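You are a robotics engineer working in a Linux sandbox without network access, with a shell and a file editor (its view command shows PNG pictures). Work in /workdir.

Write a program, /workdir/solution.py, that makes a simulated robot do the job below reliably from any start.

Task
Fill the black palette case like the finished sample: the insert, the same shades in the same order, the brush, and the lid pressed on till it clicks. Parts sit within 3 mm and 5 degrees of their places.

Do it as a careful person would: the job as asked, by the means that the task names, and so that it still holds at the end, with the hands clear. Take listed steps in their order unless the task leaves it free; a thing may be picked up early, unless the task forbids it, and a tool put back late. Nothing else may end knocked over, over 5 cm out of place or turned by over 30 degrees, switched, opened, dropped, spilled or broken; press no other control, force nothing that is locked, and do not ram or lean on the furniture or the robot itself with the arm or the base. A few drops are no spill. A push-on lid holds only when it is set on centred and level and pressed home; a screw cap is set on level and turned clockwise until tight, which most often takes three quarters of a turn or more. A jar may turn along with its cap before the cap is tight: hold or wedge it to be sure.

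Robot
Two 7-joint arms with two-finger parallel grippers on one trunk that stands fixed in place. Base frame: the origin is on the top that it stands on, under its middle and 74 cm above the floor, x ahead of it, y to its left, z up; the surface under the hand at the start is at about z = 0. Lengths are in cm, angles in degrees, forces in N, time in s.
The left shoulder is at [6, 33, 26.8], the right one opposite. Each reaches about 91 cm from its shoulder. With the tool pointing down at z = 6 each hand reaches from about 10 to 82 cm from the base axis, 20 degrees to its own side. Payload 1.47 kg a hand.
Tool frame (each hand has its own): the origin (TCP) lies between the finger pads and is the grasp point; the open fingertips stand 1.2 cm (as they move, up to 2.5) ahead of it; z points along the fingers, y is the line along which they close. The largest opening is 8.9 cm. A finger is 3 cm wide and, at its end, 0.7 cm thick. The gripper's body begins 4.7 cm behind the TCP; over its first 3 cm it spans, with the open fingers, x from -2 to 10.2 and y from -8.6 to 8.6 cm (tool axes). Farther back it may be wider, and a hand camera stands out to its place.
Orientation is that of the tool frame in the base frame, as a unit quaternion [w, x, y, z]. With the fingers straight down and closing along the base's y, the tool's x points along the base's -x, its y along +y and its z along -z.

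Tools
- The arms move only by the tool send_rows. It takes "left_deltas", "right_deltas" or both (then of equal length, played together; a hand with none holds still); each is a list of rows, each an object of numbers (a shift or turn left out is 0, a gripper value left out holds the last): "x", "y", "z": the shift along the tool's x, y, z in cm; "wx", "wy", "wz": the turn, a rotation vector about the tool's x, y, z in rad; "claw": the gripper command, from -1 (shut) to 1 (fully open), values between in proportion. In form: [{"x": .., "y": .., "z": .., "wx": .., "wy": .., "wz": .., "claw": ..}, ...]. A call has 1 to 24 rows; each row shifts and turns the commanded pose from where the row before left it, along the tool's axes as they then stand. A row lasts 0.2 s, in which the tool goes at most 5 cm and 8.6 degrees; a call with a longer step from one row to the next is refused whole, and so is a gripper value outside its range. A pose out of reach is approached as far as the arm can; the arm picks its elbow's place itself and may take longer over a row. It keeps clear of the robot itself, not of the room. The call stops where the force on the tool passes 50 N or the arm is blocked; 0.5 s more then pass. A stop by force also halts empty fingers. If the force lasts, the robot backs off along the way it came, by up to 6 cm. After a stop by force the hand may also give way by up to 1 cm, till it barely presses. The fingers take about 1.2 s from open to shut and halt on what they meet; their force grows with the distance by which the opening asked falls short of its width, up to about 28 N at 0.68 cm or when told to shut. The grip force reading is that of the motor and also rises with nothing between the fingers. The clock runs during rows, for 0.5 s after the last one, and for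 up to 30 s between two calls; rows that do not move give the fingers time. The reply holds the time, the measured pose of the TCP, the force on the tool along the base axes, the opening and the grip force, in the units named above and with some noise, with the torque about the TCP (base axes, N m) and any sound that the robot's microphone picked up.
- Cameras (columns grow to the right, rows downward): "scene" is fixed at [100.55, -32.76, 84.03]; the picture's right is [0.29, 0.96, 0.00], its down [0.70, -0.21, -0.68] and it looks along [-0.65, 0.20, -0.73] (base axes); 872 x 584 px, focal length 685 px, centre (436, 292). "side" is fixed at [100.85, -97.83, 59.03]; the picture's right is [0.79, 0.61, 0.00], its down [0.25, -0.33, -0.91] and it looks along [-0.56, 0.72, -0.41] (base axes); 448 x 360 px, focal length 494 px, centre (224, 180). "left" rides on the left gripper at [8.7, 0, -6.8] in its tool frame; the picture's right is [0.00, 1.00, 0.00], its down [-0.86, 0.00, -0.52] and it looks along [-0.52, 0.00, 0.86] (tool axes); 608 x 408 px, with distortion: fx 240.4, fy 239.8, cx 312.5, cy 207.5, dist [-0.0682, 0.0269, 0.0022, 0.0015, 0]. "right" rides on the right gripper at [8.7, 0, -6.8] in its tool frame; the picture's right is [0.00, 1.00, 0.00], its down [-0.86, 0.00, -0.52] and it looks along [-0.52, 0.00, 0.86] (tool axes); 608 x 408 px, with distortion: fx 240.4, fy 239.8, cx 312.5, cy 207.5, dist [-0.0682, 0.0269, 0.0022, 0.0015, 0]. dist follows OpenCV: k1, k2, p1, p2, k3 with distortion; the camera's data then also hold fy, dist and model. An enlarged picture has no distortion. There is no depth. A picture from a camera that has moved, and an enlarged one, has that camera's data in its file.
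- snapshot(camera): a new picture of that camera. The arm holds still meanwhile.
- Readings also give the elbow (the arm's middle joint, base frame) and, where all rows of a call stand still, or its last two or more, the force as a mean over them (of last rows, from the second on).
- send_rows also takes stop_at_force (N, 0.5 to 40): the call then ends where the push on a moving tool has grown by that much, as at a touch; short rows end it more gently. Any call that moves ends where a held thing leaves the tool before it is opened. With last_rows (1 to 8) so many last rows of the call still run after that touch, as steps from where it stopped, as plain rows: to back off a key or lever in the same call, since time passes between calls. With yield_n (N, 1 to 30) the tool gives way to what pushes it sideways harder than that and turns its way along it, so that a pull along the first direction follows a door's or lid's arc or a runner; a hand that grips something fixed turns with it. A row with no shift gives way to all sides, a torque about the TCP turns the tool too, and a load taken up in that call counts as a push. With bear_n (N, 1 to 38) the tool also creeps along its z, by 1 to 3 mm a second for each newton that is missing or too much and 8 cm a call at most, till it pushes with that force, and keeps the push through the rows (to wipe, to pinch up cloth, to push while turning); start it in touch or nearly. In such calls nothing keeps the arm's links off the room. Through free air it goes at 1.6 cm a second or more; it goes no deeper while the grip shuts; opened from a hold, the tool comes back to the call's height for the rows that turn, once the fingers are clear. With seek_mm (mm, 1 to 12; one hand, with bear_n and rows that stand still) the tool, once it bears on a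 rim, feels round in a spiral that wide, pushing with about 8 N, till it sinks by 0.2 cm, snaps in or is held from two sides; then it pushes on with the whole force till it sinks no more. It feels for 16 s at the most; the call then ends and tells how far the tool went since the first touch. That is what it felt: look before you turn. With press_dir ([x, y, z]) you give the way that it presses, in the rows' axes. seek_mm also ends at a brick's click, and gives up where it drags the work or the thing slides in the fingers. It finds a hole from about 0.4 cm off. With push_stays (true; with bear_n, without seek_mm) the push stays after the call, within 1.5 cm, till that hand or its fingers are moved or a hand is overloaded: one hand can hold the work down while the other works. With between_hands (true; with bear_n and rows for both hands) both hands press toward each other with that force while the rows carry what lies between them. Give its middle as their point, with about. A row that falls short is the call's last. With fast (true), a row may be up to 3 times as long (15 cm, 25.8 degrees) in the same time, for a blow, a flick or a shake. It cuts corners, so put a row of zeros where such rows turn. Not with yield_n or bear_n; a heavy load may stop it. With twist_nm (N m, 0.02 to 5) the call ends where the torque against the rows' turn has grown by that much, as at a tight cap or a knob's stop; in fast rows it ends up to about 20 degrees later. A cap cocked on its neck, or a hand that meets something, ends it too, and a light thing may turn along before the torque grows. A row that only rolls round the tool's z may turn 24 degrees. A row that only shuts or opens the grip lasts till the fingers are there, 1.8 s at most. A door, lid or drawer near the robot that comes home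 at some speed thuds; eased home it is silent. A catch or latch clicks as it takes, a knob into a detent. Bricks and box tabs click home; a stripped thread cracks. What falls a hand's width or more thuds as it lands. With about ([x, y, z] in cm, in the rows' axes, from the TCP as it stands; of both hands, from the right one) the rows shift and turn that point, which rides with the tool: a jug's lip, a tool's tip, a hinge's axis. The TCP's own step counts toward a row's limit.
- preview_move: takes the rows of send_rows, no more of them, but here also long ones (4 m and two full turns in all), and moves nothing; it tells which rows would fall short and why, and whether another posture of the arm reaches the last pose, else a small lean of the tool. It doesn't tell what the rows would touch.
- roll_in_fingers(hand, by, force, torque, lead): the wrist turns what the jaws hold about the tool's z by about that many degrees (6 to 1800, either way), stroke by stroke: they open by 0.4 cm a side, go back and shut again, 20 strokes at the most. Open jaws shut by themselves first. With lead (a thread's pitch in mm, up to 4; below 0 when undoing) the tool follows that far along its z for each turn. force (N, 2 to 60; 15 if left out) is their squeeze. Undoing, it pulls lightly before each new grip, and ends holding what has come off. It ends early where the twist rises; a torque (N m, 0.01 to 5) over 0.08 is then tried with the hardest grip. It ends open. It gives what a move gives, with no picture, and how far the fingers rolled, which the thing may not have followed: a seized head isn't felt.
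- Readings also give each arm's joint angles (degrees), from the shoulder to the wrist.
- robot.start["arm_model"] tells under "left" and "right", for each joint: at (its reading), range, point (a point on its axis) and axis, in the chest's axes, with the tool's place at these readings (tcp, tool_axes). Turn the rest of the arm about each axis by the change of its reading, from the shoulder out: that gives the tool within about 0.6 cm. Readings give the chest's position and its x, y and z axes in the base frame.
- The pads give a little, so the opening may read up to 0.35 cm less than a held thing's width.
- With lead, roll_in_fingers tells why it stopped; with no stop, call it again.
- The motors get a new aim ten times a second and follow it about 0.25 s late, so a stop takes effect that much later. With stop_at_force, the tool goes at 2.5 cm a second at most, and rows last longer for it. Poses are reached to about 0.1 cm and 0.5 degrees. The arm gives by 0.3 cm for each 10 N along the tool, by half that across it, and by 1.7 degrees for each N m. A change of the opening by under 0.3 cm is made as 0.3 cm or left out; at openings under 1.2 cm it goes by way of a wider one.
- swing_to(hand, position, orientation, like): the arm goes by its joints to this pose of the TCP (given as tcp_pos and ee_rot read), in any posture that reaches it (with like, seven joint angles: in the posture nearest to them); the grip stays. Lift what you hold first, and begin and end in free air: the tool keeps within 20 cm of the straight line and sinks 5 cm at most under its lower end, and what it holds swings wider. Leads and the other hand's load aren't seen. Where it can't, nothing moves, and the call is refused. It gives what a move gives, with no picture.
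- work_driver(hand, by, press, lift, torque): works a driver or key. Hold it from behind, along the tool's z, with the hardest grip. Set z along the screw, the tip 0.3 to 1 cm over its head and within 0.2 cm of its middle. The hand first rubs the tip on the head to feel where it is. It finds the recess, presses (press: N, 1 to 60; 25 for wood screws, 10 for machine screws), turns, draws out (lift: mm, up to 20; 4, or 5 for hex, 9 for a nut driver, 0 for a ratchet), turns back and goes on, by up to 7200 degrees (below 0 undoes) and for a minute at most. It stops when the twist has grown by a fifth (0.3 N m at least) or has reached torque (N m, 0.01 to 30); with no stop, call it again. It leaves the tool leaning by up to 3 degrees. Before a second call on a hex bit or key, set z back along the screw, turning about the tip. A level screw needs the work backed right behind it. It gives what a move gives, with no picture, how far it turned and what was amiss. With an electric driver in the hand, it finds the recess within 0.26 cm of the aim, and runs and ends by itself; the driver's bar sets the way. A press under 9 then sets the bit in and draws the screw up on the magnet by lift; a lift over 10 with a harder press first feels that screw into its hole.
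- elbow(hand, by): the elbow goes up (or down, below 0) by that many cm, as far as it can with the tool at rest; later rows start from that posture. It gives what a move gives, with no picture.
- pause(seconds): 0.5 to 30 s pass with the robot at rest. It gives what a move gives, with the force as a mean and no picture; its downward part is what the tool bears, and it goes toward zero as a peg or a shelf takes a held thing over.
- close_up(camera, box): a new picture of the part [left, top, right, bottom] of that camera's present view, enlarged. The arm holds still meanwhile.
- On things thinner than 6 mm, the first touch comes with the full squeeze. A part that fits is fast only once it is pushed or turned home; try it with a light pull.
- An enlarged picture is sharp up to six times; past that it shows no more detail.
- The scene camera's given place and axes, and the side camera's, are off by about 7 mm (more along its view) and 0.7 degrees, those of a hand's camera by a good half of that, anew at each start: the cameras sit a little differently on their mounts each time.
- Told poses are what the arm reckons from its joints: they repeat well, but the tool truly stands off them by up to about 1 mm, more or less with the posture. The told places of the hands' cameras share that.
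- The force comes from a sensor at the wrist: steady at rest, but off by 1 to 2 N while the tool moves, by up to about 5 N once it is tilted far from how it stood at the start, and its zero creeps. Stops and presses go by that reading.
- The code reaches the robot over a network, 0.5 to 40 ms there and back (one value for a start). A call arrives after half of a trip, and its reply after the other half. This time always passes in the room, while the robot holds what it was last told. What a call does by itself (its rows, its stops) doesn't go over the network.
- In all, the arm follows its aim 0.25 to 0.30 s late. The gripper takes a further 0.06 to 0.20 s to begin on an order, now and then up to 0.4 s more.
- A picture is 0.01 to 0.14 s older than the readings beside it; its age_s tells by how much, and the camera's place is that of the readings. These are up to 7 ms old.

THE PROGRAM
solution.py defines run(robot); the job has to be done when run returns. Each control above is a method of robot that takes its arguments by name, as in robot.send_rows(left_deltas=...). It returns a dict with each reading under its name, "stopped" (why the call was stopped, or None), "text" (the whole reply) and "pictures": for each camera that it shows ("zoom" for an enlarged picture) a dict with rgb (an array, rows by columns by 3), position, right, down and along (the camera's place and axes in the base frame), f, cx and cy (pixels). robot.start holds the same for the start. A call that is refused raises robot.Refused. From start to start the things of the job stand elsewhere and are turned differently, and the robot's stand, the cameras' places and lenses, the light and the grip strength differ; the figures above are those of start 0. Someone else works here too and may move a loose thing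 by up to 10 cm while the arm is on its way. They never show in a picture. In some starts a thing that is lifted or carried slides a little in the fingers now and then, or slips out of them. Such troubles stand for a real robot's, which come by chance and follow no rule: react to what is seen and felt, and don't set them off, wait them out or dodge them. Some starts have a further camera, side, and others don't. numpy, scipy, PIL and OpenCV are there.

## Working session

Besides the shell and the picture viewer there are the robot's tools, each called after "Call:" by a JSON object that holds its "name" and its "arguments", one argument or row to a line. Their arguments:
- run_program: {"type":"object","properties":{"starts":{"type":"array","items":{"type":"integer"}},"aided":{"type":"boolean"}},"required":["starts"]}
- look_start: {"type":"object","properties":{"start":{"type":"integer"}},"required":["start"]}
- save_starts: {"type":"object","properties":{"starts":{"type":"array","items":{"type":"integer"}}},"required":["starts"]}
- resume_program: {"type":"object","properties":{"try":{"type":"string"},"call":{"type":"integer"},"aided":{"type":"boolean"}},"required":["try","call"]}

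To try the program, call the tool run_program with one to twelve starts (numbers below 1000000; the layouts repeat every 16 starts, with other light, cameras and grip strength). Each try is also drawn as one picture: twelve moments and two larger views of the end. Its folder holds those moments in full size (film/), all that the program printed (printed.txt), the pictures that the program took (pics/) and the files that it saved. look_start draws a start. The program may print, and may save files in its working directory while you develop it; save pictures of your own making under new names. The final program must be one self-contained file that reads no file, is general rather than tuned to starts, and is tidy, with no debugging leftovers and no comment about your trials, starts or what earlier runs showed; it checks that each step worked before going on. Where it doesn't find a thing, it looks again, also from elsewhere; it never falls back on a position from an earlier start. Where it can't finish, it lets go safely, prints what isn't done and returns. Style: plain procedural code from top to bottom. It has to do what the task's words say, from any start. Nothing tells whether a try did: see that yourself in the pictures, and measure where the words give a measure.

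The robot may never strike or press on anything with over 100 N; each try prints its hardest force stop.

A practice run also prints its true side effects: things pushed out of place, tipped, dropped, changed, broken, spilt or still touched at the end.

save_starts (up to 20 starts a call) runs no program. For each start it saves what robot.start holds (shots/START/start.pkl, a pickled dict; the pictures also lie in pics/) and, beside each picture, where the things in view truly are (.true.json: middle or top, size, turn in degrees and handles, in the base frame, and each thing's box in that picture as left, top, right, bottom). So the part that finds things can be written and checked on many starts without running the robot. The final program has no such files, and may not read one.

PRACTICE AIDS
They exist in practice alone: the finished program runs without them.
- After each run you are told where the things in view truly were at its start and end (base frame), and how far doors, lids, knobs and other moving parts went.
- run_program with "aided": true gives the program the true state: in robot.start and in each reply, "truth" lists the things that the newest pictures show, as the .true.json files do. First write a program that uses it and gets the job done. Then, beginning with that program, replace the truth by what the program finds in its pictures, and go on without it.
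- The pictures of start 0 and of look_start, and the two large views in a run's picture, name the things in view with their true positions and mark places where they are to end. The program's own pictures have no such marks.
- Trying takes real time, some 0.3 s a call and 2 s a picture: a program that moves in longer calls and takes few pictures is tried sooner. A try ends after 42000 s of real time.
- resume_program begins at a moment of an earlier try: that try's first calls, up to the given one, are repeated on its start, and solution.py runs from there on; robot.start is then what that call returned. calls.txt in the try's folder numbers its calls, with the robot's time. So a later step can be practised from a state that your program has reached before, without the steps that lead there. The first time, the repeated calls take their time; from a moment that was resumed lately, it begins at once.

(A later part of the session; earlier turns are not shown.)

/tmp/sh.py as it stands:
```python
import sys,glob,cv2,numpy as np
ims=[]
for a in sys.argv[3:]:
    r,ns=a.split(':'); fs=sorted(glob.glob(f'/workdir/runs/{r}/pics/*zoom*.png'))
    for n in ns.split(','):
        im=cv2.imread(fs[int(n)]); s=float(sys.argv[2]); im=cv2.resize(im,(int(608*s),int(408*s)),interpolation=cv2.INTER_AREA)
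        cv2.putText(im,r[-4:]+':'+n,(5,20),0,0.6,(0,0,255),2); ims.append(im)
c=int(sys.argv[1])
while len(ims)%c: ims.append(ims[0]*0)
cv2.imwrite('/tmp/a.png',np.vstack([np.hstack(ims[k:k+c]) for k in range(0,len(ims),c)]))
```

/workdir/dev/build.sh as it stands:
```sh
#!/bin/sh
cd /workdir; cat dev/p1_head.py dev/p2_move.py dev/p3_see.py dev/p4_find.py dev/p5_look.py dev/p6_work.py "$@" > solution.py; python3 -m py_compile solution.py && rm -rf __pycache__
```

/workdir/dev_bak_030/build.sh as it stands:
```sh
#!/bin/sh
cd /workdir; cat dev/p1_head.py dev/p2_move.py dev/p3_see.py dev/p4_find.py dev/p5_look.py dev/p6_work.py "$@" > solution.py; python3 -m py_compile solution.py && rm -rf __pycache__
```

View /tmp/a.png

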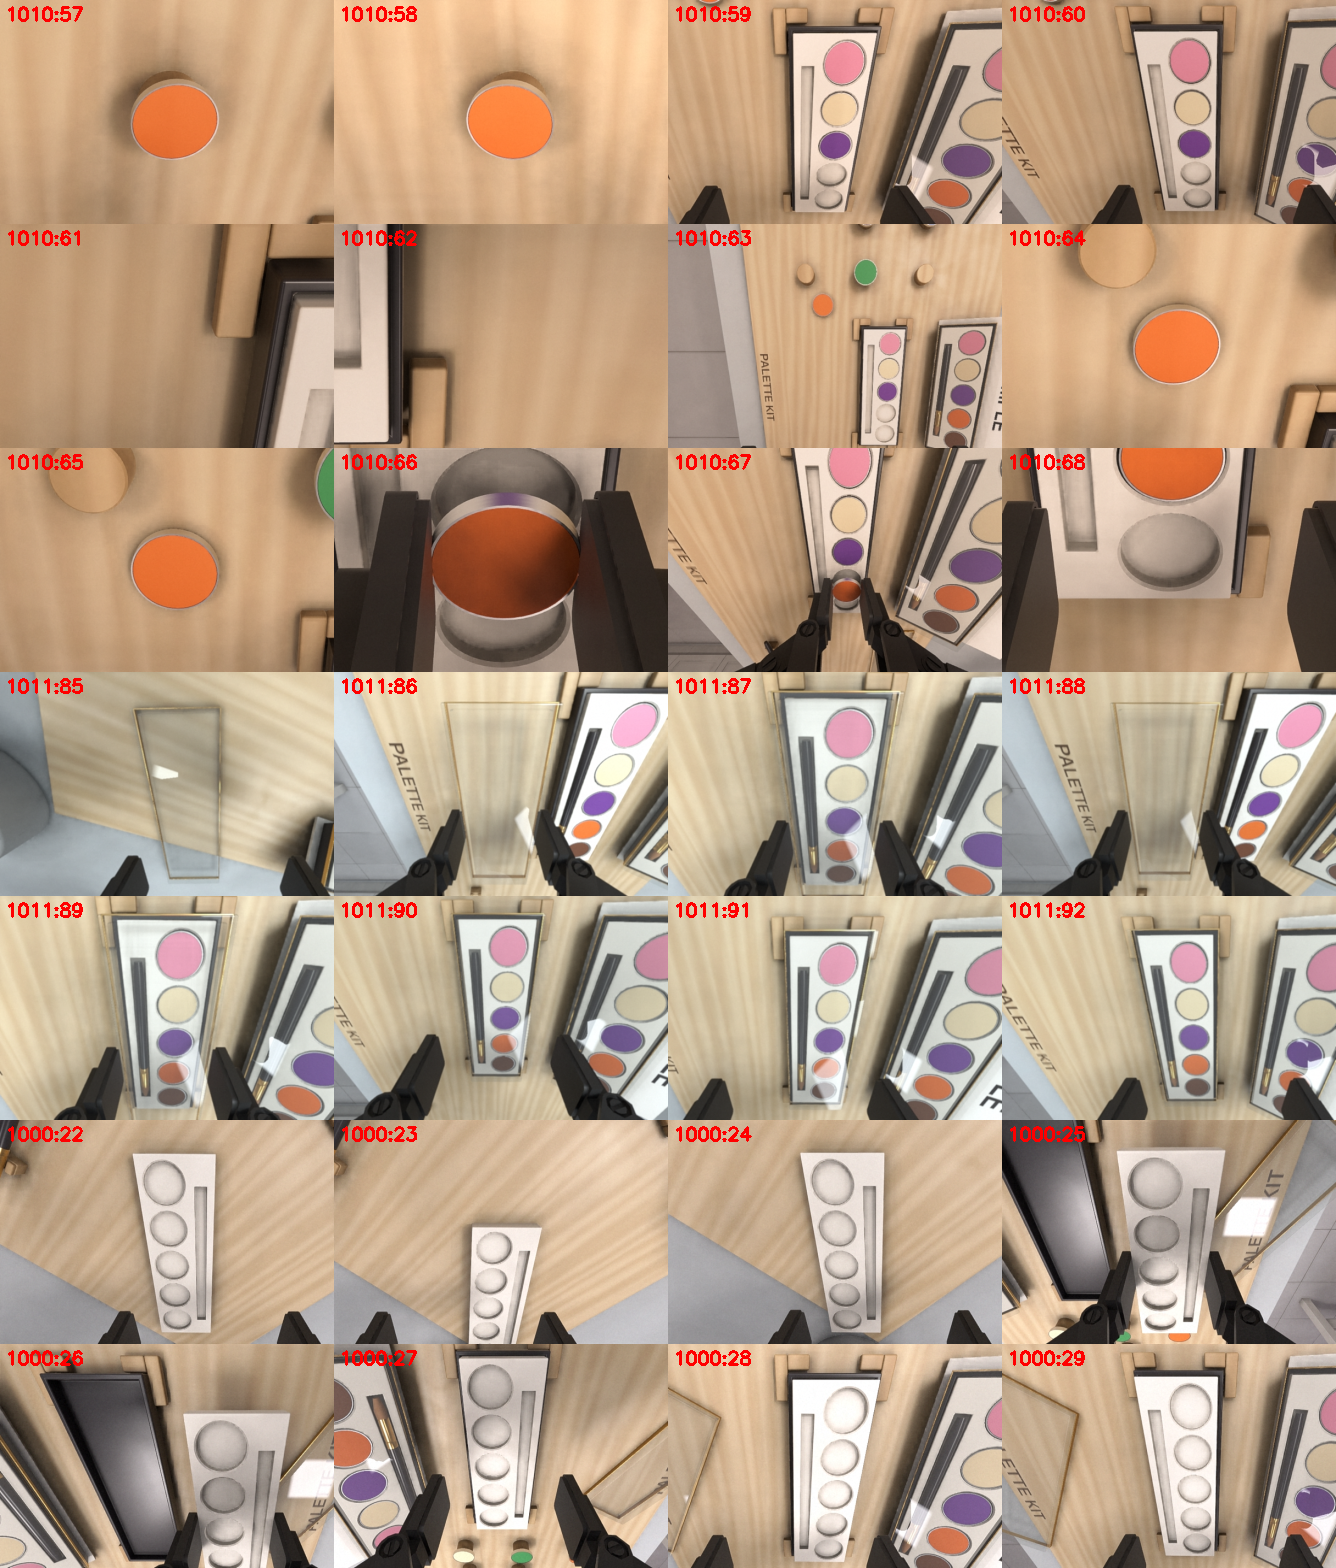

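Call:
{"name": "run_program", "arguments": {
  "starts": [79,84,1012,1013,1014,1015,20417,51234,77001,333338,640011,905112]
}}

```text
start 79: the program ran to its end; ended at 729 s after 706 calls; force stops 0; side effects: none; picture: runs/035_start79/film.png
truly, at the start (base frame, cm): palette insert middle [32.0, -6.1, 1.5], turned 135.0 degrees; pink eyeshadow middle [59.6, -44.3, 2.3], turned 135.0 degrees; cream eyeshadow middle [51.5, -36.2, 2.3], turned 135.0 degrees; purple eyeshadow middle [69.5, -34.4, 2.3], turned 135.0 degrees; orange eyeshadow middle [61.4, -26.3, 2.3], turned 135.0 degrees; brown eyeshadow middle [60.5, -35.3, 2.3], turned 135.0 degrees; eye brush middle [37.7, -0.5, 2.1], turned 135.0 degrees; palette lid middle [25.3, -12.9, 1.4], turned 135.0 degrees; finished sample middle [37.2, -30.7, 3.9], turned 135.0 degrees; palette case middle [44.8, -23.1, 1.5], turned 135.0 degrees; palette kit board middle [45.5, -22.4, 1.1], turned 135.0 degrees; green eyeshadow middle [56.4, -31.2, 2.3], turned 135.0 degrees; blue eyeshadow middle [55.6, -40.3, 2.3], turned 135.0 degrees
truly, at the end (base frame, cm): palette insert middle [44.7, -23.0, 1.9], turned 135.0 degrees; pink eyeshadow middle [48.6, -28.0, 2.2], turned 137.0 degrees; cream eyeshadow middle [46.4, -25.8, 2.2], turned 136.0 degrees; purple eyeshadow middle [44.2, -23.6, 2.2], turned 135.0 degrees; orange eyeshadow middle [42.0, -21.4, 2.2], turned 135.0 degrees; brown eyeshadow middle [39.8, -19.2, 2.2], turned 135.0 degrees; eye brush middle [45.9, -21.9, 2.3], turned 135.0 degrees; palette lid middle [44.7, -23.1, 2.5], turned -45.0 degrees; palette case middle [44.7, -23.1, 1.5], turned 135.0 degrees; finished sample middle [37.2, -30.7, 3.9], turned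 135.0 degrees; palette kit board middle [45.5, -22.4, 1.1], turned 135.0 degrees; green eyeshadow middle [56.5, -31.2, 2.3], turned 135.0 degrees; blue eyeshadow middle [55.6, -40.3, 2.3], turned 135.0 degrees
Done: the case is filled like the sample and its lid has clicked shut.

start 84: the program ran to its end; ended at 729 s after 699 calls; force stops 0; side effects: none; picture: runs/035_start84/film.png
truly, at the start (base frame, cm): palette insert middle [19.0, 5.9, 1.5], turned -66.0 degrees; pink eyeshadow middle [52.6, -37.2, 2.3], turned 135.0 degrees; cream eyeshadow middle [44.4, -29.1, 2.3], turned 135.0 degrees; purple eyeshadow middle [62.4, -27.3, 2.3], turned 135.0 degrees; orange eyeshadow middle [54.3, -19.2, 2.3], turned 135.0 degrees; brown eyeshadow middle [53.5, -28.3, 2.3], turned 135.0 degrees; eye brush middle [30.6, 6.6, 2.1], turned 135.0 degrees; palette lid middle [15.5, -11.2, 1.4], turned 89.0 degrees; blue eyeshadow middle [48.5, -33.2, 2.3], turned 135.0 degrees; green eyeshadow middle [49.4, -24.2, 2.3], turned 135.0 degrees; palette kit board middle [38.4, -15.3, 1.1], turned 135.0 degrees; palette case middle [37.7, -16.0, 1.5], turned 135.0 degrees; finished sample middle [30.1, -23.6, 3.9], turned 135.0 degrees
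truly, at the end (base frame, cm): palette insert middle [37.8, -16.1, 1.9], turned 135.0 degrees; pink eyeshadow middle [41.6, -21.1, 2.2], turned 132.0 degrees; cream eyeshadow middle [39.5, -18.8, 2.2], turned 135.0 degrees; purple eyeshadow middle [37.3, -16.7, 2.2], turned 135.0 degrees; orange eyeshadow middle [35.1, -14.5, 2.2], turned 130.0 degrees; brown eyeshadow middle [32.9, -12.3, 2.2], turned -46.0 degrees; eye brush middle [38.9, -14.9, 2.3], turned 134.0 degrees; palette lid middle [37.7, -16.1, 2.5], turned -45.0 degrees; palette case middle [37.7, -16.1, 1.5], turned 135.0 degrees; finished sample middle [30.2, -23.6, 3.9], turned 135.0 degrees; palette kit board middle [38.4, -15.3, 1.1], turned 135.0 degrees; green eyeshadow middle [49.4, -24.2, 2.3], turned 135.0 degrees; blue eyeshadow middle [48.5, -33.2, 2.3], turned 135.0 degrees
Done: the case is filled like the sample and its lid has clicked shut.

start 1012: the program ran to its end; ended at 725 s after 718 calls; force stops 0; side effects: none; picture: runs/035_start1012/film.png
truly, at the start (base frame, cm): palette insert middle [19.0, 5.9, 1.5], turned -66.0 degrees; pink eyeshadow middle [52.6, -37.2, 2.3], turned 135.0 degrees; cream eyeshadow middle [44.4, -29.1, 2.3], turned 135.0 degrees; purple eyeshadow middle [62.4, -27.3, 2.3], turned 135.0 degrees; orange eyeshadow middle [54.3, -19.2, 2.3], turned 135.0 degrees; brown eyeshadow middle [53.5, -28.3, 2.3], turned 135.0 degrees; eye brush middle [30.6, 6.6, 2.1], turned 135.0 degrees; palette lid middle [15.5, -11.2, 1.4], turned 89.0 degrees; blue eyeshadow middle [48.5, -33.2, 2.3], turned 135.0 degrees; green eyeshadow middle [49.4, -24.2, 2.3], turned 135.0 degrees; palette case middle [37.7, -16.0, 1.5], turned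 135.0 degrees; palette kit board middle [38.4, -15.3, 1.1], turned 135.0 degrees; finished sample middle [30.1, -23.6, 3.9], turned 135.0 degrees
truly, at the end (base frame, cm): palette insert middle [37.8, -16.1, 1.8], turned 135.0 degrees; pink eyeshadow middle [41.6, -21.0, 2.2], turned 135.0 degrees; cream eyeshadow middle [39.4, -18.8, 2.2], turned 135.0 degrees; purple eyeshadow middle [37.2, -16.7, 2.2], turned 135.0 degrees; orange eyeshadow middle [35.0, -14.5, 2.2], turned 136.0 degrees; brown eyeshadow middle [32.8, -12.2, 2.2], turned -34.0 degrees; eye brush middle [38.9, -14.9, 2.3], turned 135.0 degrees; palette lid middle [15.5, -11.3, 1.4], turned 89.0 degrees; finished sample middle [30.1, -23.6, 3.9], turned 135.0 degrees; palette case middle [37.7, -16.1, 1.5], turned 135.0 degrees; palette kit board middle [38.4, -15.3, 1.1], turned 135.0 degrees; green eyeshadow middle [49.4, -24.2, 2.3], turned 135.0 degrees; blue eyeshadow middle [48.5, -33.2, 2.3], turned 135.0 degrees
Stopped: the hand cannot rise. Not done: lid.

start 1013: the program ran to its end; ended at 822 s after 796 calls; force stops 0; side effects: none; picture: runs/035_start1013/film.png
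truly, at the start (base frame, cm): palette insert middle [20.9, 4.3, 1.5], turned -75.0 degrees; pink eyeshadow middle [52.6, -37.2, 2.3], turned 135.0 degrees; cream eyeshadow middle [44.4, -29.1, 2.3], turned 135.0 degrees; purple eyeshadow middle [62.4, -27.3, 2.3], turned 135.0 degrees; orange eyeshadow middle [54.3, -19.2, 2.3], turned 135.0 degrees; brown eyeshadow middle [53.5, -28.3, 2.3], turned 135.0 degrees; eye brush middle [30.6, 6.6, 2.1], turned 135.0 degrees; palette lid middle [10.4, -8.6, 1.4], turned -127.0 degrees; blue eyeshadow middle [48.5, -33.2, 2.3], turned 135.0 degrees; green eyeshadow middle [49.4, -24.2, 2.3], turned 135.0 degrees; palette kit board middle [38.4, -15.3, 1.1], turned 135.0 degrees; palette case middle [37.7, -16.0, 1.5], turned 135.0 degrees; finished sample middle [30.1, -23.6, 3.9], turned 135.0 degrees
truly, at the end (base frame, cm): palette insert middle [37.8, -16.0, 1.9], turned 135.0 degrees; pink eyeshadow middle [41.7, -21.0, 2.2], turned 135.0 degrees; cream eyeshadow middle [39.4, -18.8, 2.2], turned 135.0 degrees; purple eyeshadow middle [37.2, -16.6, 2.2], turned 135.0 degrees; orange eyeshadow middle [35.0, -14.3, 2.2], turned 135.0 degrees; brown eyeshadow middle [32.9, -12.2, 2.2], turned -34.0 degrees; eye brush middle [38.9, -14.9, 2.3], turned 135.0 degrees; palette lid middle [37.8, -16.0, 2.5], turned 135.0 degrees; palette case middle [37.8, -16.0, 1.5], turned 135.0 degrees; finished sample middle [30.1, -23.6, 3.9], turned 135.0 degrees; palette kit board middle [38.4, -15.3, 1.1], turned 135.0 degrees; green eyeshadow middle [49.4, -24.2, 2.3], turned 135.0 degrees; blue eyeshadow middle [48.5, -33.2, 2.3], turned 135.0 degrees
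Done: the case is filled like the sample and its lid has clicked shut.

start 1014: the program ran to its end; ended at 708 s after 700 calls; force stops 0; side effects: none; picture: runs/035_start1014/film.png
truly, at the start (base frame, cm): palette insert middle [23.5, 1.3, 1.5], turned 131.0 degrees; pink eyeshadow middle [52.6, -37.2, 2.3], turned 135.0 degrees; cream eyeshadow middle [44.4, -29.1, 2.3], turned 135.0 degrees; purple eyeshadow middle [62.4, -27.3, 2.3], turned 135.0 degrees; orange eyeshadow middle [54.3, -19.2, 2.3], turned 135.0 degrees; brown eyeshadow middle [53.5, -28.3, 2.3], turned 135.0 degrees; eye brush middle [30.6, 6.6, 2.1], turned 135.0 degrees; palette lid middle [9.6, -10.1, 1.4], turned 57.0 degrees; finished sample middle [30.1, -23.6, 3.9], turned 135.0 degrees; green eyeshadow middle [49.4, -24.2, 2.3], turned 135.0 degrees; blue eyeshadow middle [48.5, -33.2, 2.3], turned 135.0 degrees; palette case middle [37.7, -16.0, 1.5], turned 135.0 degrees; palette kit board middle [38.4, -15.3, 1.1], turned 135.0 degrees
truly, at the end (base frame, cm): palette insert middle [37.7, -15.8, 1.8], turned 135.0 degrees; pink eyeshadow middle [41.5, -20.8, 2.2], turned 133.0 degrees; cream eyeshadow middle [39.3, -18.6, 2.2], turned 132.0 degrees; purple eyeshadow middle [37.1, -16.4, 2.2], turned 134.0 degrees; orange eyeshadow middle [34.9, -14.2, 2.2], turned 134.0 degrees; brown eyeshadow middle [32.7, -12.0, 2.2], turned -49.0 degrees; eye brush middle [38.9, -14.8, 2.3], turned 135.0 degrees; palette lid middle [37.7, -15.9, 2.5], turned -45.0 degrees; palette case middle [37.7, -15.9, 1.5], turned 135.0 degrees; finished sample middle [30.1, -23.6, 3.9], turned 135.0 degrees; palette kit board middle [38.4, -15.3, 1.1], turned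 135.0 degrees; green eyeshadow middle [49.4, -24.2, 2.3], turned 135.0 degrees; blue eyeshadow middle [48.5, -33.2, 2.3], turned 135.0 degrees
Done: the case is filled like the sample and its lid has clicked shut.

start 1015: the program ran to its end; ended at 790 s after 759 calls; force stops 0; side effects: none; picture: runs/035_start1015/film.png
truly, at the start (base frame, cm): palette insert middle [24.0, 5.5, 1.5], turned -41.0 degrees; pink eyeshadow middle [52.6, -37.2, 2.3], turned 135.0 degrees; cream eyeshadow middle [44.4, -29.1, 2.3], turned 135.0 degrees; purple eyeshadow middle [62.4, -27.3, 2.3], turned 135.0 degrees; orange eyeshadow middle [54.3, -19.2, 2.3], turned 135.0 degrees; brown eyeshadow middle [53.5, -28.3, 2.3], turned 135.0 degrees; eye brush middle [30.6, 6.6, 2.1], turned 135.0 degrees; palette lid middle [18.2, -5.8, 1.4], turned 135.0 degrees; blue eyeshadow middle [48.5, -33.2, 2.3], turned 135.0 degrees; green eyeshadow middle [49.4, -24.2, 2.3], turned 135.0 degrees; finished sample middle [30.1, -23.6, 3.9], turned 135.0 degrees; palette case middle [37.7, -16.0, 1.5], turned 135.0 degrees; palette kit board middle [38.4, -15.3, 1.1], turned 135.0 degrees
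truly, at the end (base frame, cm): palette insert middle [37.7, -15.9, 1.8], turned 135.0 degrees; pink eyeshadow middle [41.6, -20.9, 2.2], turned 136.0 degrees; cream eyeshadow middle [39.4, -18.7, 2.2], turned 135.0 degrees; purple eyeshadow middle [37.2, -16.5, 2.2], turned 143.0 degrees; orange eyeshadow middle [35.0, -14.3, 2.2], turned 137.0 degrees; brown eyeshadow middle [32.9, -12.1, 2.2], turned -35.0 degrees; eye brush middle [38.8, -14.8, 2.3], turned 135.0 degrees; palette lid middle [37.7, -15.9, 2.5], turned -45.0 degrees; palette case middle [37.7, -15.9, 1.5], turned 135.0 degrees; finished sample middle [30.1, -23.6, 3.9], turned 135.0 degrees; palette kit board middle [38.4, -15.3, 1.1], turned 135.0 degrees; green eyeshadow middle [49.4, -24.2, 2.3], turned 135.0 degrees; blue eyeshadow middle [48.5, -33.2, 2.3], turned 135.0 degrees
Done: the case is filled like the sample and its lid has clicked shut.

start 20417: the program ran to its end; ended at 735 s after 712 calls; force stops 0; side effects: none; picture: runs/035_start20417/film.png
truly, at the start (base frame, cm): palette insert middle [28.5, -2.6, 1.5], turned 135.0 degrees; pink eyeshadow middle [56.1, -40.8, 2.3], turned 135.0 degrees; cream eyeshadow middle [48.0, -32.6, 2.3], turned 135.0 degrees; purple eyeshadow middle [66.0, -30.9, 2.3], turned 135.0 degrees; orange eyeshadow middle [57.9, -22.7, 2.3], turned 135.0 degrees; brown eyeshadow middle [57.0, -31.8, 2.3], turned 135.0 degrees; eye brush middle [34.2, 3.1, 2.1], turned 135.0 degrees; palette lid middle [23.8, -17.5, 1.4], turned 46.0 degrees; finished sample middle [33.7, -27.1, 3.9], turned 135.0 degrees; blue eyeshadow middle [52.1, -36.7, 2.3], turned 135.0 degrees; green eyeshadow middle [52.9, -27.7, 2.3],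 turned 135.0 degrees; palette case middle [41.2, -19.6, 1.5], turned 135.0 degrees; palette kit board middle [41.9, -18.9, 1.1], turned 135.0 degrees
truly, at the end (base frame, cm): palette insert middle [41.2, -19.6, 1.9], turned 135.0 degrees; pink eyeshadow middle [45.0, -24.6, 2.2], turned 137.0 degrees; cream eyeshadow middle [42.9, -22.4, 2.2], turned 127.0 degrees; purple eyeshadow middle [40.6, -20.2, 2.2], turned 136.0 degrees; orange eyeshadow middle [38.5, -18.0, 2.2], turned 133.0 degrees; brown eyeshadow middle [36.3, -15.8, 2.2], turned 137.0 degrees; eye brush middle [42.2, -18.4, 2.3], turned 135.0 degrees; palette lid middle [41.2, -19.6, 2.5], turned -45.0 degrees; palette case middle [41.2, -19.6, 1.5], turned 135.0 degrees; finished sample middle [33.7, -27.1, 3.9], turned 135.0 degrees; palette kit board middle [42.0, -18.8, 1.1], turned 135.0 degrees; green eyeshadow middle [52.9, -27.7, 2.3], turned 135.0 degrees; blue eyeshadow middle [52.1, -36.7, 2.3], turned 135.0 degrees
Done: the case is filled like the sample and its lid has clicked shut.

start 51234: the program ran to its end; ended at 863 s after 821 calls; force stops 0; side effects: none; picture: runs/035_start51234/film.png
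truly, at the start (base frame, cm): palette insert middle [25.0, 0.9, 1.5], turned 135.0 degrees; pink eyeshadow middle [52.6, -37.2, 2.3], turned 135.0 degrees; cream eyeshadow middle [44.4, -29.1, 2.3], turned 135.0 degrees; purple eyeshadow middle [62.4, -27.3, 2.3], turned 135.0 degrees; orange eyeshadow middle [54.3, -19.2, 2.3], turned 135.0 degrees; brown eyeshadow middle [53.5, -28.3, 2.3], turned 135.0 degrees; eye brush middle [30.6, 6.6, 2.1], turned 135.0 degrees; palette lid middle [15.7, -6.5, 1.4], turned -42.0 degrees; blue eyeshadow middle [48.5, -33.2, 2.3], turned 135.0 degrees; finished sample middle [30.1, -23.6, 3.9], turned 135.0 degrees; green eyeshadow middle [49.4, -24.2, 2.3], turned 135.0 degrees; palette case middle [37.7, -16.0, 1.5], turned 135.0 degrees; palette kit board middle [38.4, -15.3, 1.1], turned 135.0 degrees
truly, at the end (base frame, cm): palette insert middle [37.6, -16.0, 1.8], turned 135.0 degrees; pink eyeshadow middle [41.4, -21.0, 2.2], turned 122.0 degrees; cream eyeshadow middle [39.3, -18.8, 2.2], turned 135.0 degrees; purple eyeshadow middle [37.1, -16.5, 2.2], turned 136.0 degrees; orange eyeshadow middle [34.9, -14.4, 2.2], turned 136.0 degrees; brown eyeshadow middle [32.7, -12.1, 2.2], turned -55.0 degrees; eye brush middle [38.8, -14.8, 2.3], turned 135.0 degrees; palette lid middle [37.6, -16.1, 2.5], turned 135.0 degrees; palette case middle [37.6, -16.1, 1.5], turned 135.0 degrees; finished sample middle [30.1, -23.6, 3.9], turned 135.0 degrees; palette kit board middle [38.4, -15.3, 1.1], turned 135.0 degrees; green eyeshadow middle [49.4, -24.2, 2.3], turned 135.0 degrees; blue eyeshadow middle [48.5, -33.2, 2.3], turned 135.0 degrees
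Done: the case is filled like the sample and its lid has clicked shut.

start 77001: the program ran to its end; ended at 720 s after 705 calls; force stops 0; side effects: none; picture: runs/035_start77001/film.png
truly, at the start (base frame, cm): palette insert middle [40.1, -0.6, 1.5], turned -145.0 degrees; pink eyeshadow middle [52.6, -37.2, 2.3], turned 135.0 degrees; cream eyeshadow middle [44.4, -29.1, 2.3], turned 135.0 degrees; purple eyeshadow middle [62.4, -27.3, 2.3], turned 135.0 degrees; orange eyeshadow middle [54.3, -19.2, 2.3], turned 135.0 degrees; brown eyeshadow middle [53.5, -28.3, 2.3], turned 135.0 degrees; eye brush middle [30.6, 6.6, 2.1], turned 135.0 degrees; palette lid middle [17.6, -11.9, 1.4], turned 40.0 degrees; palette case middle [37.7, -16.0, 1.5], turned 135.0 degrees; palette kit board middle [38.4, -15.3, 1.1], turned 135.0 degrees; green eyeshadow middle [49.4, -24.2, 2.3], turned 135.0 degrees; finished sample middle [30.1, -23.6, 3.9], turned 135.0 degrees; blue eyeshadow middle [48.5, -33.2, 2.3], turned 135.0 degrees
truly, at the end (base frame, cm): palette insert middle [37.8, -16.0, 1.9], turned 135.0 degrees; pink eyeshadow middle [41.7, -20.9, 2.2], turned 136.0 degrees; cream eyeshadow middle [39.5, -18.7, 2.2], turned 136.0 degrees; purple eyeshadow middle [37.3, -16.6, 2.2], turned 134.0 degrees; orange eyeshadow middle [35.0, -14.3, 2.2], turned 135.0 degrees; brown eyeshadow middle [32.9, -12.1, 2.2], turned -44.0 degrees; eye brush middle [38.9, -14.7, 2.3], turned 135.0 degrees; palette lid middle [37.8, -16.0, 2.5], turned -45.0 degrees; palette case middle [37.8, -16.0, 1.5], turned 135.0 degrees; finished sample middle [30.2, -23.6, 3.9], turned 135.0 degrees; palette kit board middle [38.4, -15.3, 1.1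], turned 135.0 degrees; green eyeshadow middle [49.4, -24.1, 2.3], turned 135.0 degrees; blue eyeshadow middle [48.5, -33.2, 2.3], turned 135.0 degrees
Done: the case is filled like the sample and its lid has clicked shut.

start 333338: the program ran to its end; ended at 741 s after 726 calls; force stops 0; side effects: none; picture: runs/035_start333338/film.png
truly, at the start (base frame, cm): palette insert middle [25.0, 0.9, 1.5], turned 135.0 degrees; pink eyeshadow middle [52.6, -37.2, 2.3], turned 135.0 degrees; cream eyeshadow middle [44.4, -29.1, 2.3], turned 135.0 degrees; purple eyeshadow middle [62.4, -27.3, 2.3], turned 135.0 degrees; orange eyeshadow middle [54.3, -19.2, 2.3], turned 135.0 degrees; brown eyeshadow middle [53.5, -28.3, 2.3], turned 135.0 degrees; eye brush middle [30.6, 6.6, 2.1], turned 135.0 degrees; palette lid middle [12.2, -8.8, 1.4], turned -118.0 degrees; finished sample middle [30.1, -23.6, 3.9], turned 135.0 degrees; palette kit board middle [38.4, -15.3, 1.1], turned 135.0 degrees; palette case middle [37.7, -16.0, 1.5], turned 135.0 degrees; blue eyeshadow middle [48.5, -33.2, 2.3], turned 135.0 degrees; green eyeshadow middle [49.4, -24.2, 2.3], turned 135.0 degrees
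truly, at the end (base frame, cm): palette insert middle [37.7, -16.0, 1.9], turned 135.0 degrees; pink eyeshadow middle [41.6, -20.9, 2.2], turned 134.0 degrees; cream eyeshadow middle [39.4, -18.8, 2.2], turned 135.0 degrees; purple eyeshadow middle [37.1, -16.6, 2.2], turned 135.0 degrees; orange eyeshadow middle [34.9, -14.4, 2.2], turned 135.0 degrees; brown eyeshadow middle [32.8, -12.3, 2.2], turned -46.0 degrees; eye brush middle [38.8, -14.9, 2.3], turned 135.0 degrees; palette lid middle [37.7, -16.1, 2.5], turned 135.0 degrees; palette case middle [37.7, -16.1, 1.5], turned 135.0 degrees; finished sample middle [30.2, -23.6, 3.9], turned 135.0 degrees; palette kit board middle [38.4, -15.3, 1.1], turned 135.0 degrees; green eyeshadow middle [49.4, -24.1, 2.3], turned 135.0 degrees; blue eyeshadow middle [48.5, -33.2, 2.3], turned 135.0 degrees
Done: the case is filled like the sample and its lid has clicked shut.

start 640011: the program ran to its end; ended at 729 s after 724 calls; force stops 0; side effects: none; picture: runs/035_start640011/film.png
truly, at the start (base frame, cm): palette insert middle [25.0, 0.9, 1.5], turned 135.0 degrees; pink eyeshadow middle [52.6, -37.2, 2.3], turned 135.0 degrees; cream eyeshadow middle [44.4, -29.1, 2.3], turned 135.0 degrees; purple eyeshadow middle [62.4, -27.3, 2.3], turned 135.0 degrees; orange eyeshadow middle [54.3, -19.2, 2.3], turned 135.0 degrees; brown eyeshadow middle [53.5, -28.3, 2.3], turned 135.0 degrees; eye brush middle [30.6, 6.6, 2.1], turned 135.0 degrees; palette lid middle [18.2, -5.8, 1.4], turned 135.0 degrees; blue eyeshadow middle [48.5, -33.2, 2.3], turned 135.0 degrees; green eyeshadow middle [49.4, -24.2, 2.3], turned 135.0 degrees; finished sample middle [30.1, -23.6, 3.9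], turned 135.0 degrees; palette kit board middle [38.4, -15.3, 1.1], turned 135.0 degrees; palette case middle [37.7, -16.0, 1.5], turned 135.0 degrees
truly, at the end (base frame, cm): palette insert middle [37.7, -15.9, 1.8], turned 135.0 degrees; pink eyeshadow middle [41.5, -20.8, 2.2], turned 135.0 degrees; cream eyeshadow middle [39.3, -18.6, 2.2], turned 134.0 degrees; purple eyeshadow middle [37.1, -16.4, 2.2], turned 134.0 degrees; orange eyeshadow middle [34.9, -14.2, 2.2], turned 134.0 degrees; brown eyeshadow middle [32.7, -12.0, 2.2], turned -45.0 degrees; eye brush middle [38.9, -14.7, 2.3], turned 135.0 degrees; palette lid middle [37.7, -15.9, 2.5], turned -45.0 degrees; palette case middle [37.7, -15.9, 1.5], turned 135.0 degrees; finished sample middle [30.1, -23.6, 3.9], turned 135.0 degrees; palette kit board middle [38.4, -15.3, 1.1], turned 135.0 degrees; green eyeshadow middle [49.4, -24.1, 2.3], turned 135.0 degrees; blue eyeshadow middle [48.5, -33.2, 2.3], turned 135.0 degrees
Done: the case is filled like the sample and its lid has clicked shut.

start 905112: the program ran to its end; ended at 715 s after 704 calls; force stops 0; side effects: none; picture: runs/035_start905112/film.png
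truly, at the start (base frame, cm): palette insert middle [20.2, -1.5, 1.5], turned -3.0 degrees; pink eyeshadow middle [52.6, -37.2, 2.3], turned 135.0 degrees; cream eyeshadow middle [44.4, -29.1, 2.3], turned 135.0 degrees; purple eyeshadow middle [62.4, -27.3, 2.3], turned 135.0 degrees; orange eyeshadow middle [54.3, -19.2, 2.3], turned 135.0 degrees; brown eyeshadow middle [53.5, -28.3, 2.3], turned 135.0 degrees; eye brush middle [30.6, 6.6, 2.1], turned 135.0 degrees; palette lid middle [47.9, -5.5, 1.4], turned 105.0 degrees; finished sample middle [30.1, -23.6, 3.9], turned 135.0 degrees; blue eyeshadow middle [48.5, -33.2, 2.3], turned 135.0 degrees; green eyeshadow middle [49.4, -24.2, 2.3], turned 135.0 degrees; palette case middle [37.7, -16.0, 1.5], turned 135.0 degrees; palette kit board middle [38.4, -15.3, 1.1], turned 135.0 degrees
truly, at the end (base frame, cm): palette insert middle [37.7, -15.9, 1.8], turned 135.0 degrees; pink eyeshadow middle [41.5, -20.8, 2.2], turned 135.0 degrees; cream eyeshadow middle [39.3, -18.6, 2.2], turned 135.0 degrees; purple eyeshadow middle [37.2, -16.4, 2.2], turned 145.0 degrees; orange eyeshadow middle [34.9, -14.3, 2.2], turned 135.0 degrees; brown eyeshadow middle [32.8, -12.0, 2.2], turned -45.0 degrees; eye brush middle [38.8, -14.7, 2.3], turned 135.0 degrees; palette lid middle [37.7, -15.9, 2.5], turned -45.0 degrees; palette case middle [37.7, -15.9, 1.5], turned 135.0 degrees; finished sample middle [30.2, -23.6, 3.9], turned 135.0 degrees; palette kit board middle [38.4, -15.3, 1.1], turned 135.0 degrees; green eyeshadow middle [49.4, -24.1, 2.3], turned 135.0 degrees; blue eyeshadow middle [48.5, -33.2, 2.3], turned 135.0 degrees
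Done: the case is filled like the sample and its lid has clicked shut.
```

```bash
cd /workdir && python3 - <<'E'
import glob,os
for d in sorted(glob.glob('runs/035_*')):
    L=[l.split() for l in open(d+'/calls.txt')]
    idx=[int(l[0]) for l in L if l[3]=='close_up']
    gaps=[b-a for a,b in zip([0]+idx,idx+[len(L)])]
    print(d[14:],len(idx),' '.join(f'{i}:{g}' for i,g in enumerate(gaps) if g>6))
E
tail -90 runs/035_start1012/calls.txt | paste - - - ; ls runs/035_start1012/film; ls runs/035_start1012/pics | tail -12
```

```text
1012 92 12:20 19:7 21:8 23:21 25:17 27:21 30:21 32:8 34:15 36:18 39:8 41:8 43:17 45:18 50:8 52:15 54:18 59:8 61:16 63:18 68:8 70:15 72:17 75:8 77:8 79:17 81:18 84:30 86:8 88:23 90:8 92:16
1013 102 12:20 19:7 21:8 23:17 25:20 28:24 30:8 32:15 34:17 37:8 39:8 41:18 43:18 48:8 50:16 52:18 57:8 59:15 61:17 66:8 68:16 70:17 73:8 75:8 77:23 79:8 84:18 86:18 89:30 91:8 93:24 95:8 97:17 99:18 102:15
1014 91 12:20 19:7 21:8 23:17 25:19 28:20 30:8 32:16 34:17 37:8 39:8 41:17 43:18 48:8 50:15 52:18 57:8 59:16 61:18 66:8 68:17 70:17 73:8 75:8 77:16 79:17 82:30 84:8 86:18 88:19 91:15
1015 98 12:20 19:7 21:8 23:16 25:20 28:21 30:8 32:15 34:17 37:8 39:8 41:19 43:18 48:8 50:22 52:8 57:16 59:18 64:8 66:16 68:18 73:8 75:16 77:17 80:8 82:8 84:17 86:19 89:30 91:8 93:18 95:18 98:16
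20417 91 12:20 19:7 21:8 23:17 25:21 28:22 30:8 32:16 34:17 37:8 39:8 41:18 43:18 48:8 50:16 52:18 57:8 59:16 61:17 66:8 68:18 70:18 73:8 75:8 77:16 79:17 82:30 84:8 86:20 88:17 91:18
333338 93 12:20 19:7 21:8 23:19 25:16 27:19 30:22 32:8 34:15 36:17 39:8 41:8 43:17 45:18 50:8 52:17 54:18 59:8 61:15 63:17 68:8 70:15 72:17 75:8 77:8 79:18 81:17 84:31 86:8 88:17 90:18 93:17
51234 103 12:20 19:7 21:8 23:17 25:19 28:21 30:8 32:17 34:18 37:8 39:8 41:17 43:17 48:8 50:15 52:18 57:8 59:15 61:18 64:22 70:8 72:17 74:18 77:8 79:8 81:16 83:18 86:31 88:8 90:22 92:8 94:22 96:8 98:18 100:19 103:18
640011 93 12:20 19:7 21:8 23:14 25:16 27:20 30:21 32:8 34:16 36:18 39:8 41:8 43:18 45:18 50:8 52:16 54:17 59:8 61:15 63:18 68:8 70:16 72:17 75:8 77:8 79:17 81:18 84:30 86:8 88:18 90:18 93:17
77001 91 12:20 19:7 21:8 23:17 25:20 28:21 30:8 32:16 34:17 37:8 39:8 41:18 43:18 48:8 50:15 52:18 57:8 59:15 61:18 66:8 68:17 70:18 73:8 75:8 77:16 79:17 82:30 84:8 86:17 88:19 91:16
79 91 12:20 19:7 21:8 23:17 25:20 28:23 30:8 32:15 34:18 37:8 39:8 41:17 43:18 48:8 50:15 52:18 57:8 59:17 61:17 66:8 68:15 70:18 73:8 75:8 77:17 79:17 82:30 84:8 86:17 88:19 91:17
84 91 12:20 19:7 21:8 23:16 25:19 28:23 30:8 32:15 34:17 37:8 39:8 41:17 43:17 48:8 50:15 52:17 57:8 59:17 61:17 66:8 68:16 70:17 73:8 75:8 77:16 79:17 82:30 84:8 86:19 88:18 91:16
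905112 91 12:20 19:7 21:8 23:17 25:19 28:23 30:8 32:15 34:18 37:8 39:8 41:17 43:18 48:8 50:15 52:18 57:8 59:15 61:18 66:8 68:17 70:17 73:8 75:8 77:15 79:18 82:31 84:8 86:17 88:19 91:16
629 637.0 s send_rows	630 638.0 s send_rows	631 638.7 s send_rows
632 639.7 s pause	633 640.9 s send_rows	634 642.0 s send_rows
635 643.2 s send_rows	636 644.3 s send_rows	637 645.5 s send_rows
638 646.6 s send_rows	639 647.8 s send_rows	640 649.1 s send_rows
641 650.8 s send_rows	642 652.8 s send_rows	643 653.8 s pause
644 653.8 s preview_move	645 654.7 s send_rows	646 655.7 s pause
647 655.7 s close_up	648 655.9 s preview_move	649 656.8 s send_rows
650 657.8 s pause	651 657.8 s close_up	652 658.7 s send_rows
653 659.8 s pause	654 659.8 s preview_move	655 660.7 s send_rows
656 664.7 s send_rows	657 665.5 s send_rows	658 666.5 s pause
659 666.5 s close_up	660 666.6 s preview_move	661 667.6 s send_rows
662 668.6 s pause	663 668.6 s close_up	664 668.8 s preview_move
665 670.0 s send_rows	666 671.0 s pause	667 671.8 s send_rows
668 673.1 s send_rows	669 674.3 s send_rows	670 675.4 s send_rows
671 676.6 s send_rows	672 677.7 s send_rows	673 678.7 s send_rows
674 680.6 s send_rows	675 681.6 s pause	676 682.7 s send_rows
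677 684.5 s send_rows	678 685.1 s send_rows	679 686.9 s send_rows
680 688.2 s send_rows	681 689.2 s pause	682 689.2 s preview_move
683 693.2 s send_rows	684 694.0 s send_rows	685 695.0 s pause
686 695.0 s close_up	687 695.1 s preview_move	688 696.1 s send_rows
689 697.1 s pause	690 697.1 s close_up	691 698.0 s send_rows
692 699.0 s pause	693 699.0 s preview_move	694 700.0 s send_rows
695 703.9 s send_rows	696 704.7 s send_rows	697 705.7 s pause
698 705.7 s close_up	699 705.8 s preview_move	700 706.6 s send_rows
701 707.6 s pause	702 707.6 s close_up	703 707.8 s preview_move
704 709.0 s send_rows	705 710.0 s pause	706 710.8 s send_rows
707 712.1 s send_rows	708 713.3 s send_rows	709 714.4 s send_rows
710 715.6 s send_rows	711 716.7 s send_rows	712 717.7 s send_rows
713 718.4 s send_rows	714 719.8 s send_rows	715 720.8 s pause
716 722.0 s send_rows	717 723.8 s send_rows	718 725.1 s send_rows
00_0s.png
01_22s.png
02_59s.png
03_86s.png
04_139s.png
05_175s.png
06_242s.png
07_300s.png
08_371s.png
09_459s.png
10_631s.png
11_725s.png
706_zoom.json
706_zoom.png
710_zoom.json
710_zoom.png
733_zoom.json
733_zoom.png
737_zoom.json
737_zoom.png
746_zoom.json
746_zoom.png
750_zoom.json
750_zoom.png
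```

View /workdir/runs/035_start1012/film.png

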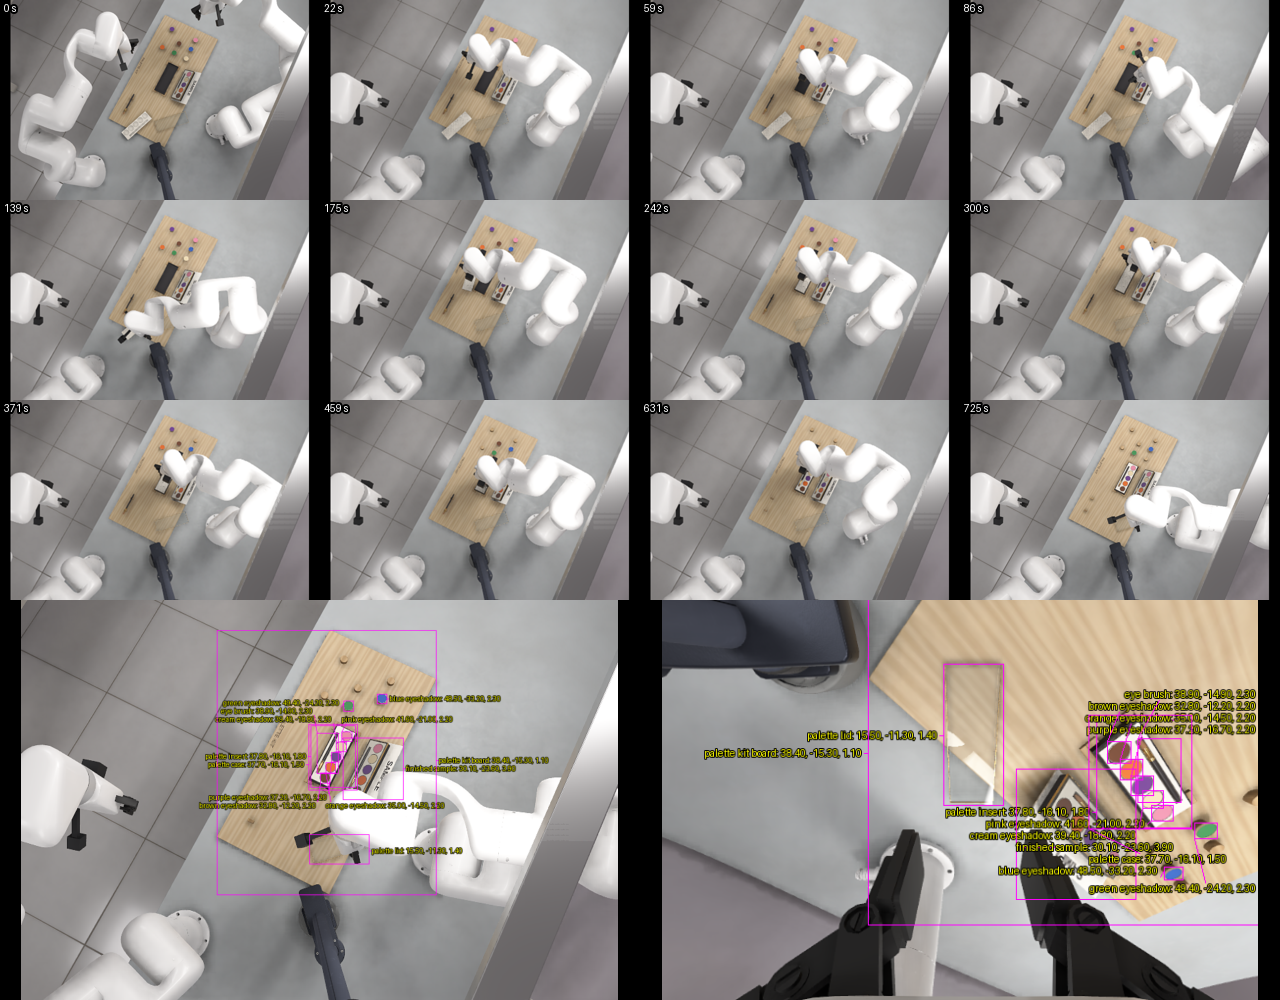

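```bash
cd /workdir && cp solution.py tmp/solution_035.py && cp -r dev dev_bak_035 && dev/build.sh dev/debug.py && python3 /tmp/sh.py 5 0.45 035_start1012:86,87,90,91 035_start1013:76,79,81,82,83,92,95,96 035_start1015:49,52,54,55,56 035_start51234:62,63,66,67,68,69,89,92,93,96,97,98
```

```text
(no output)
```

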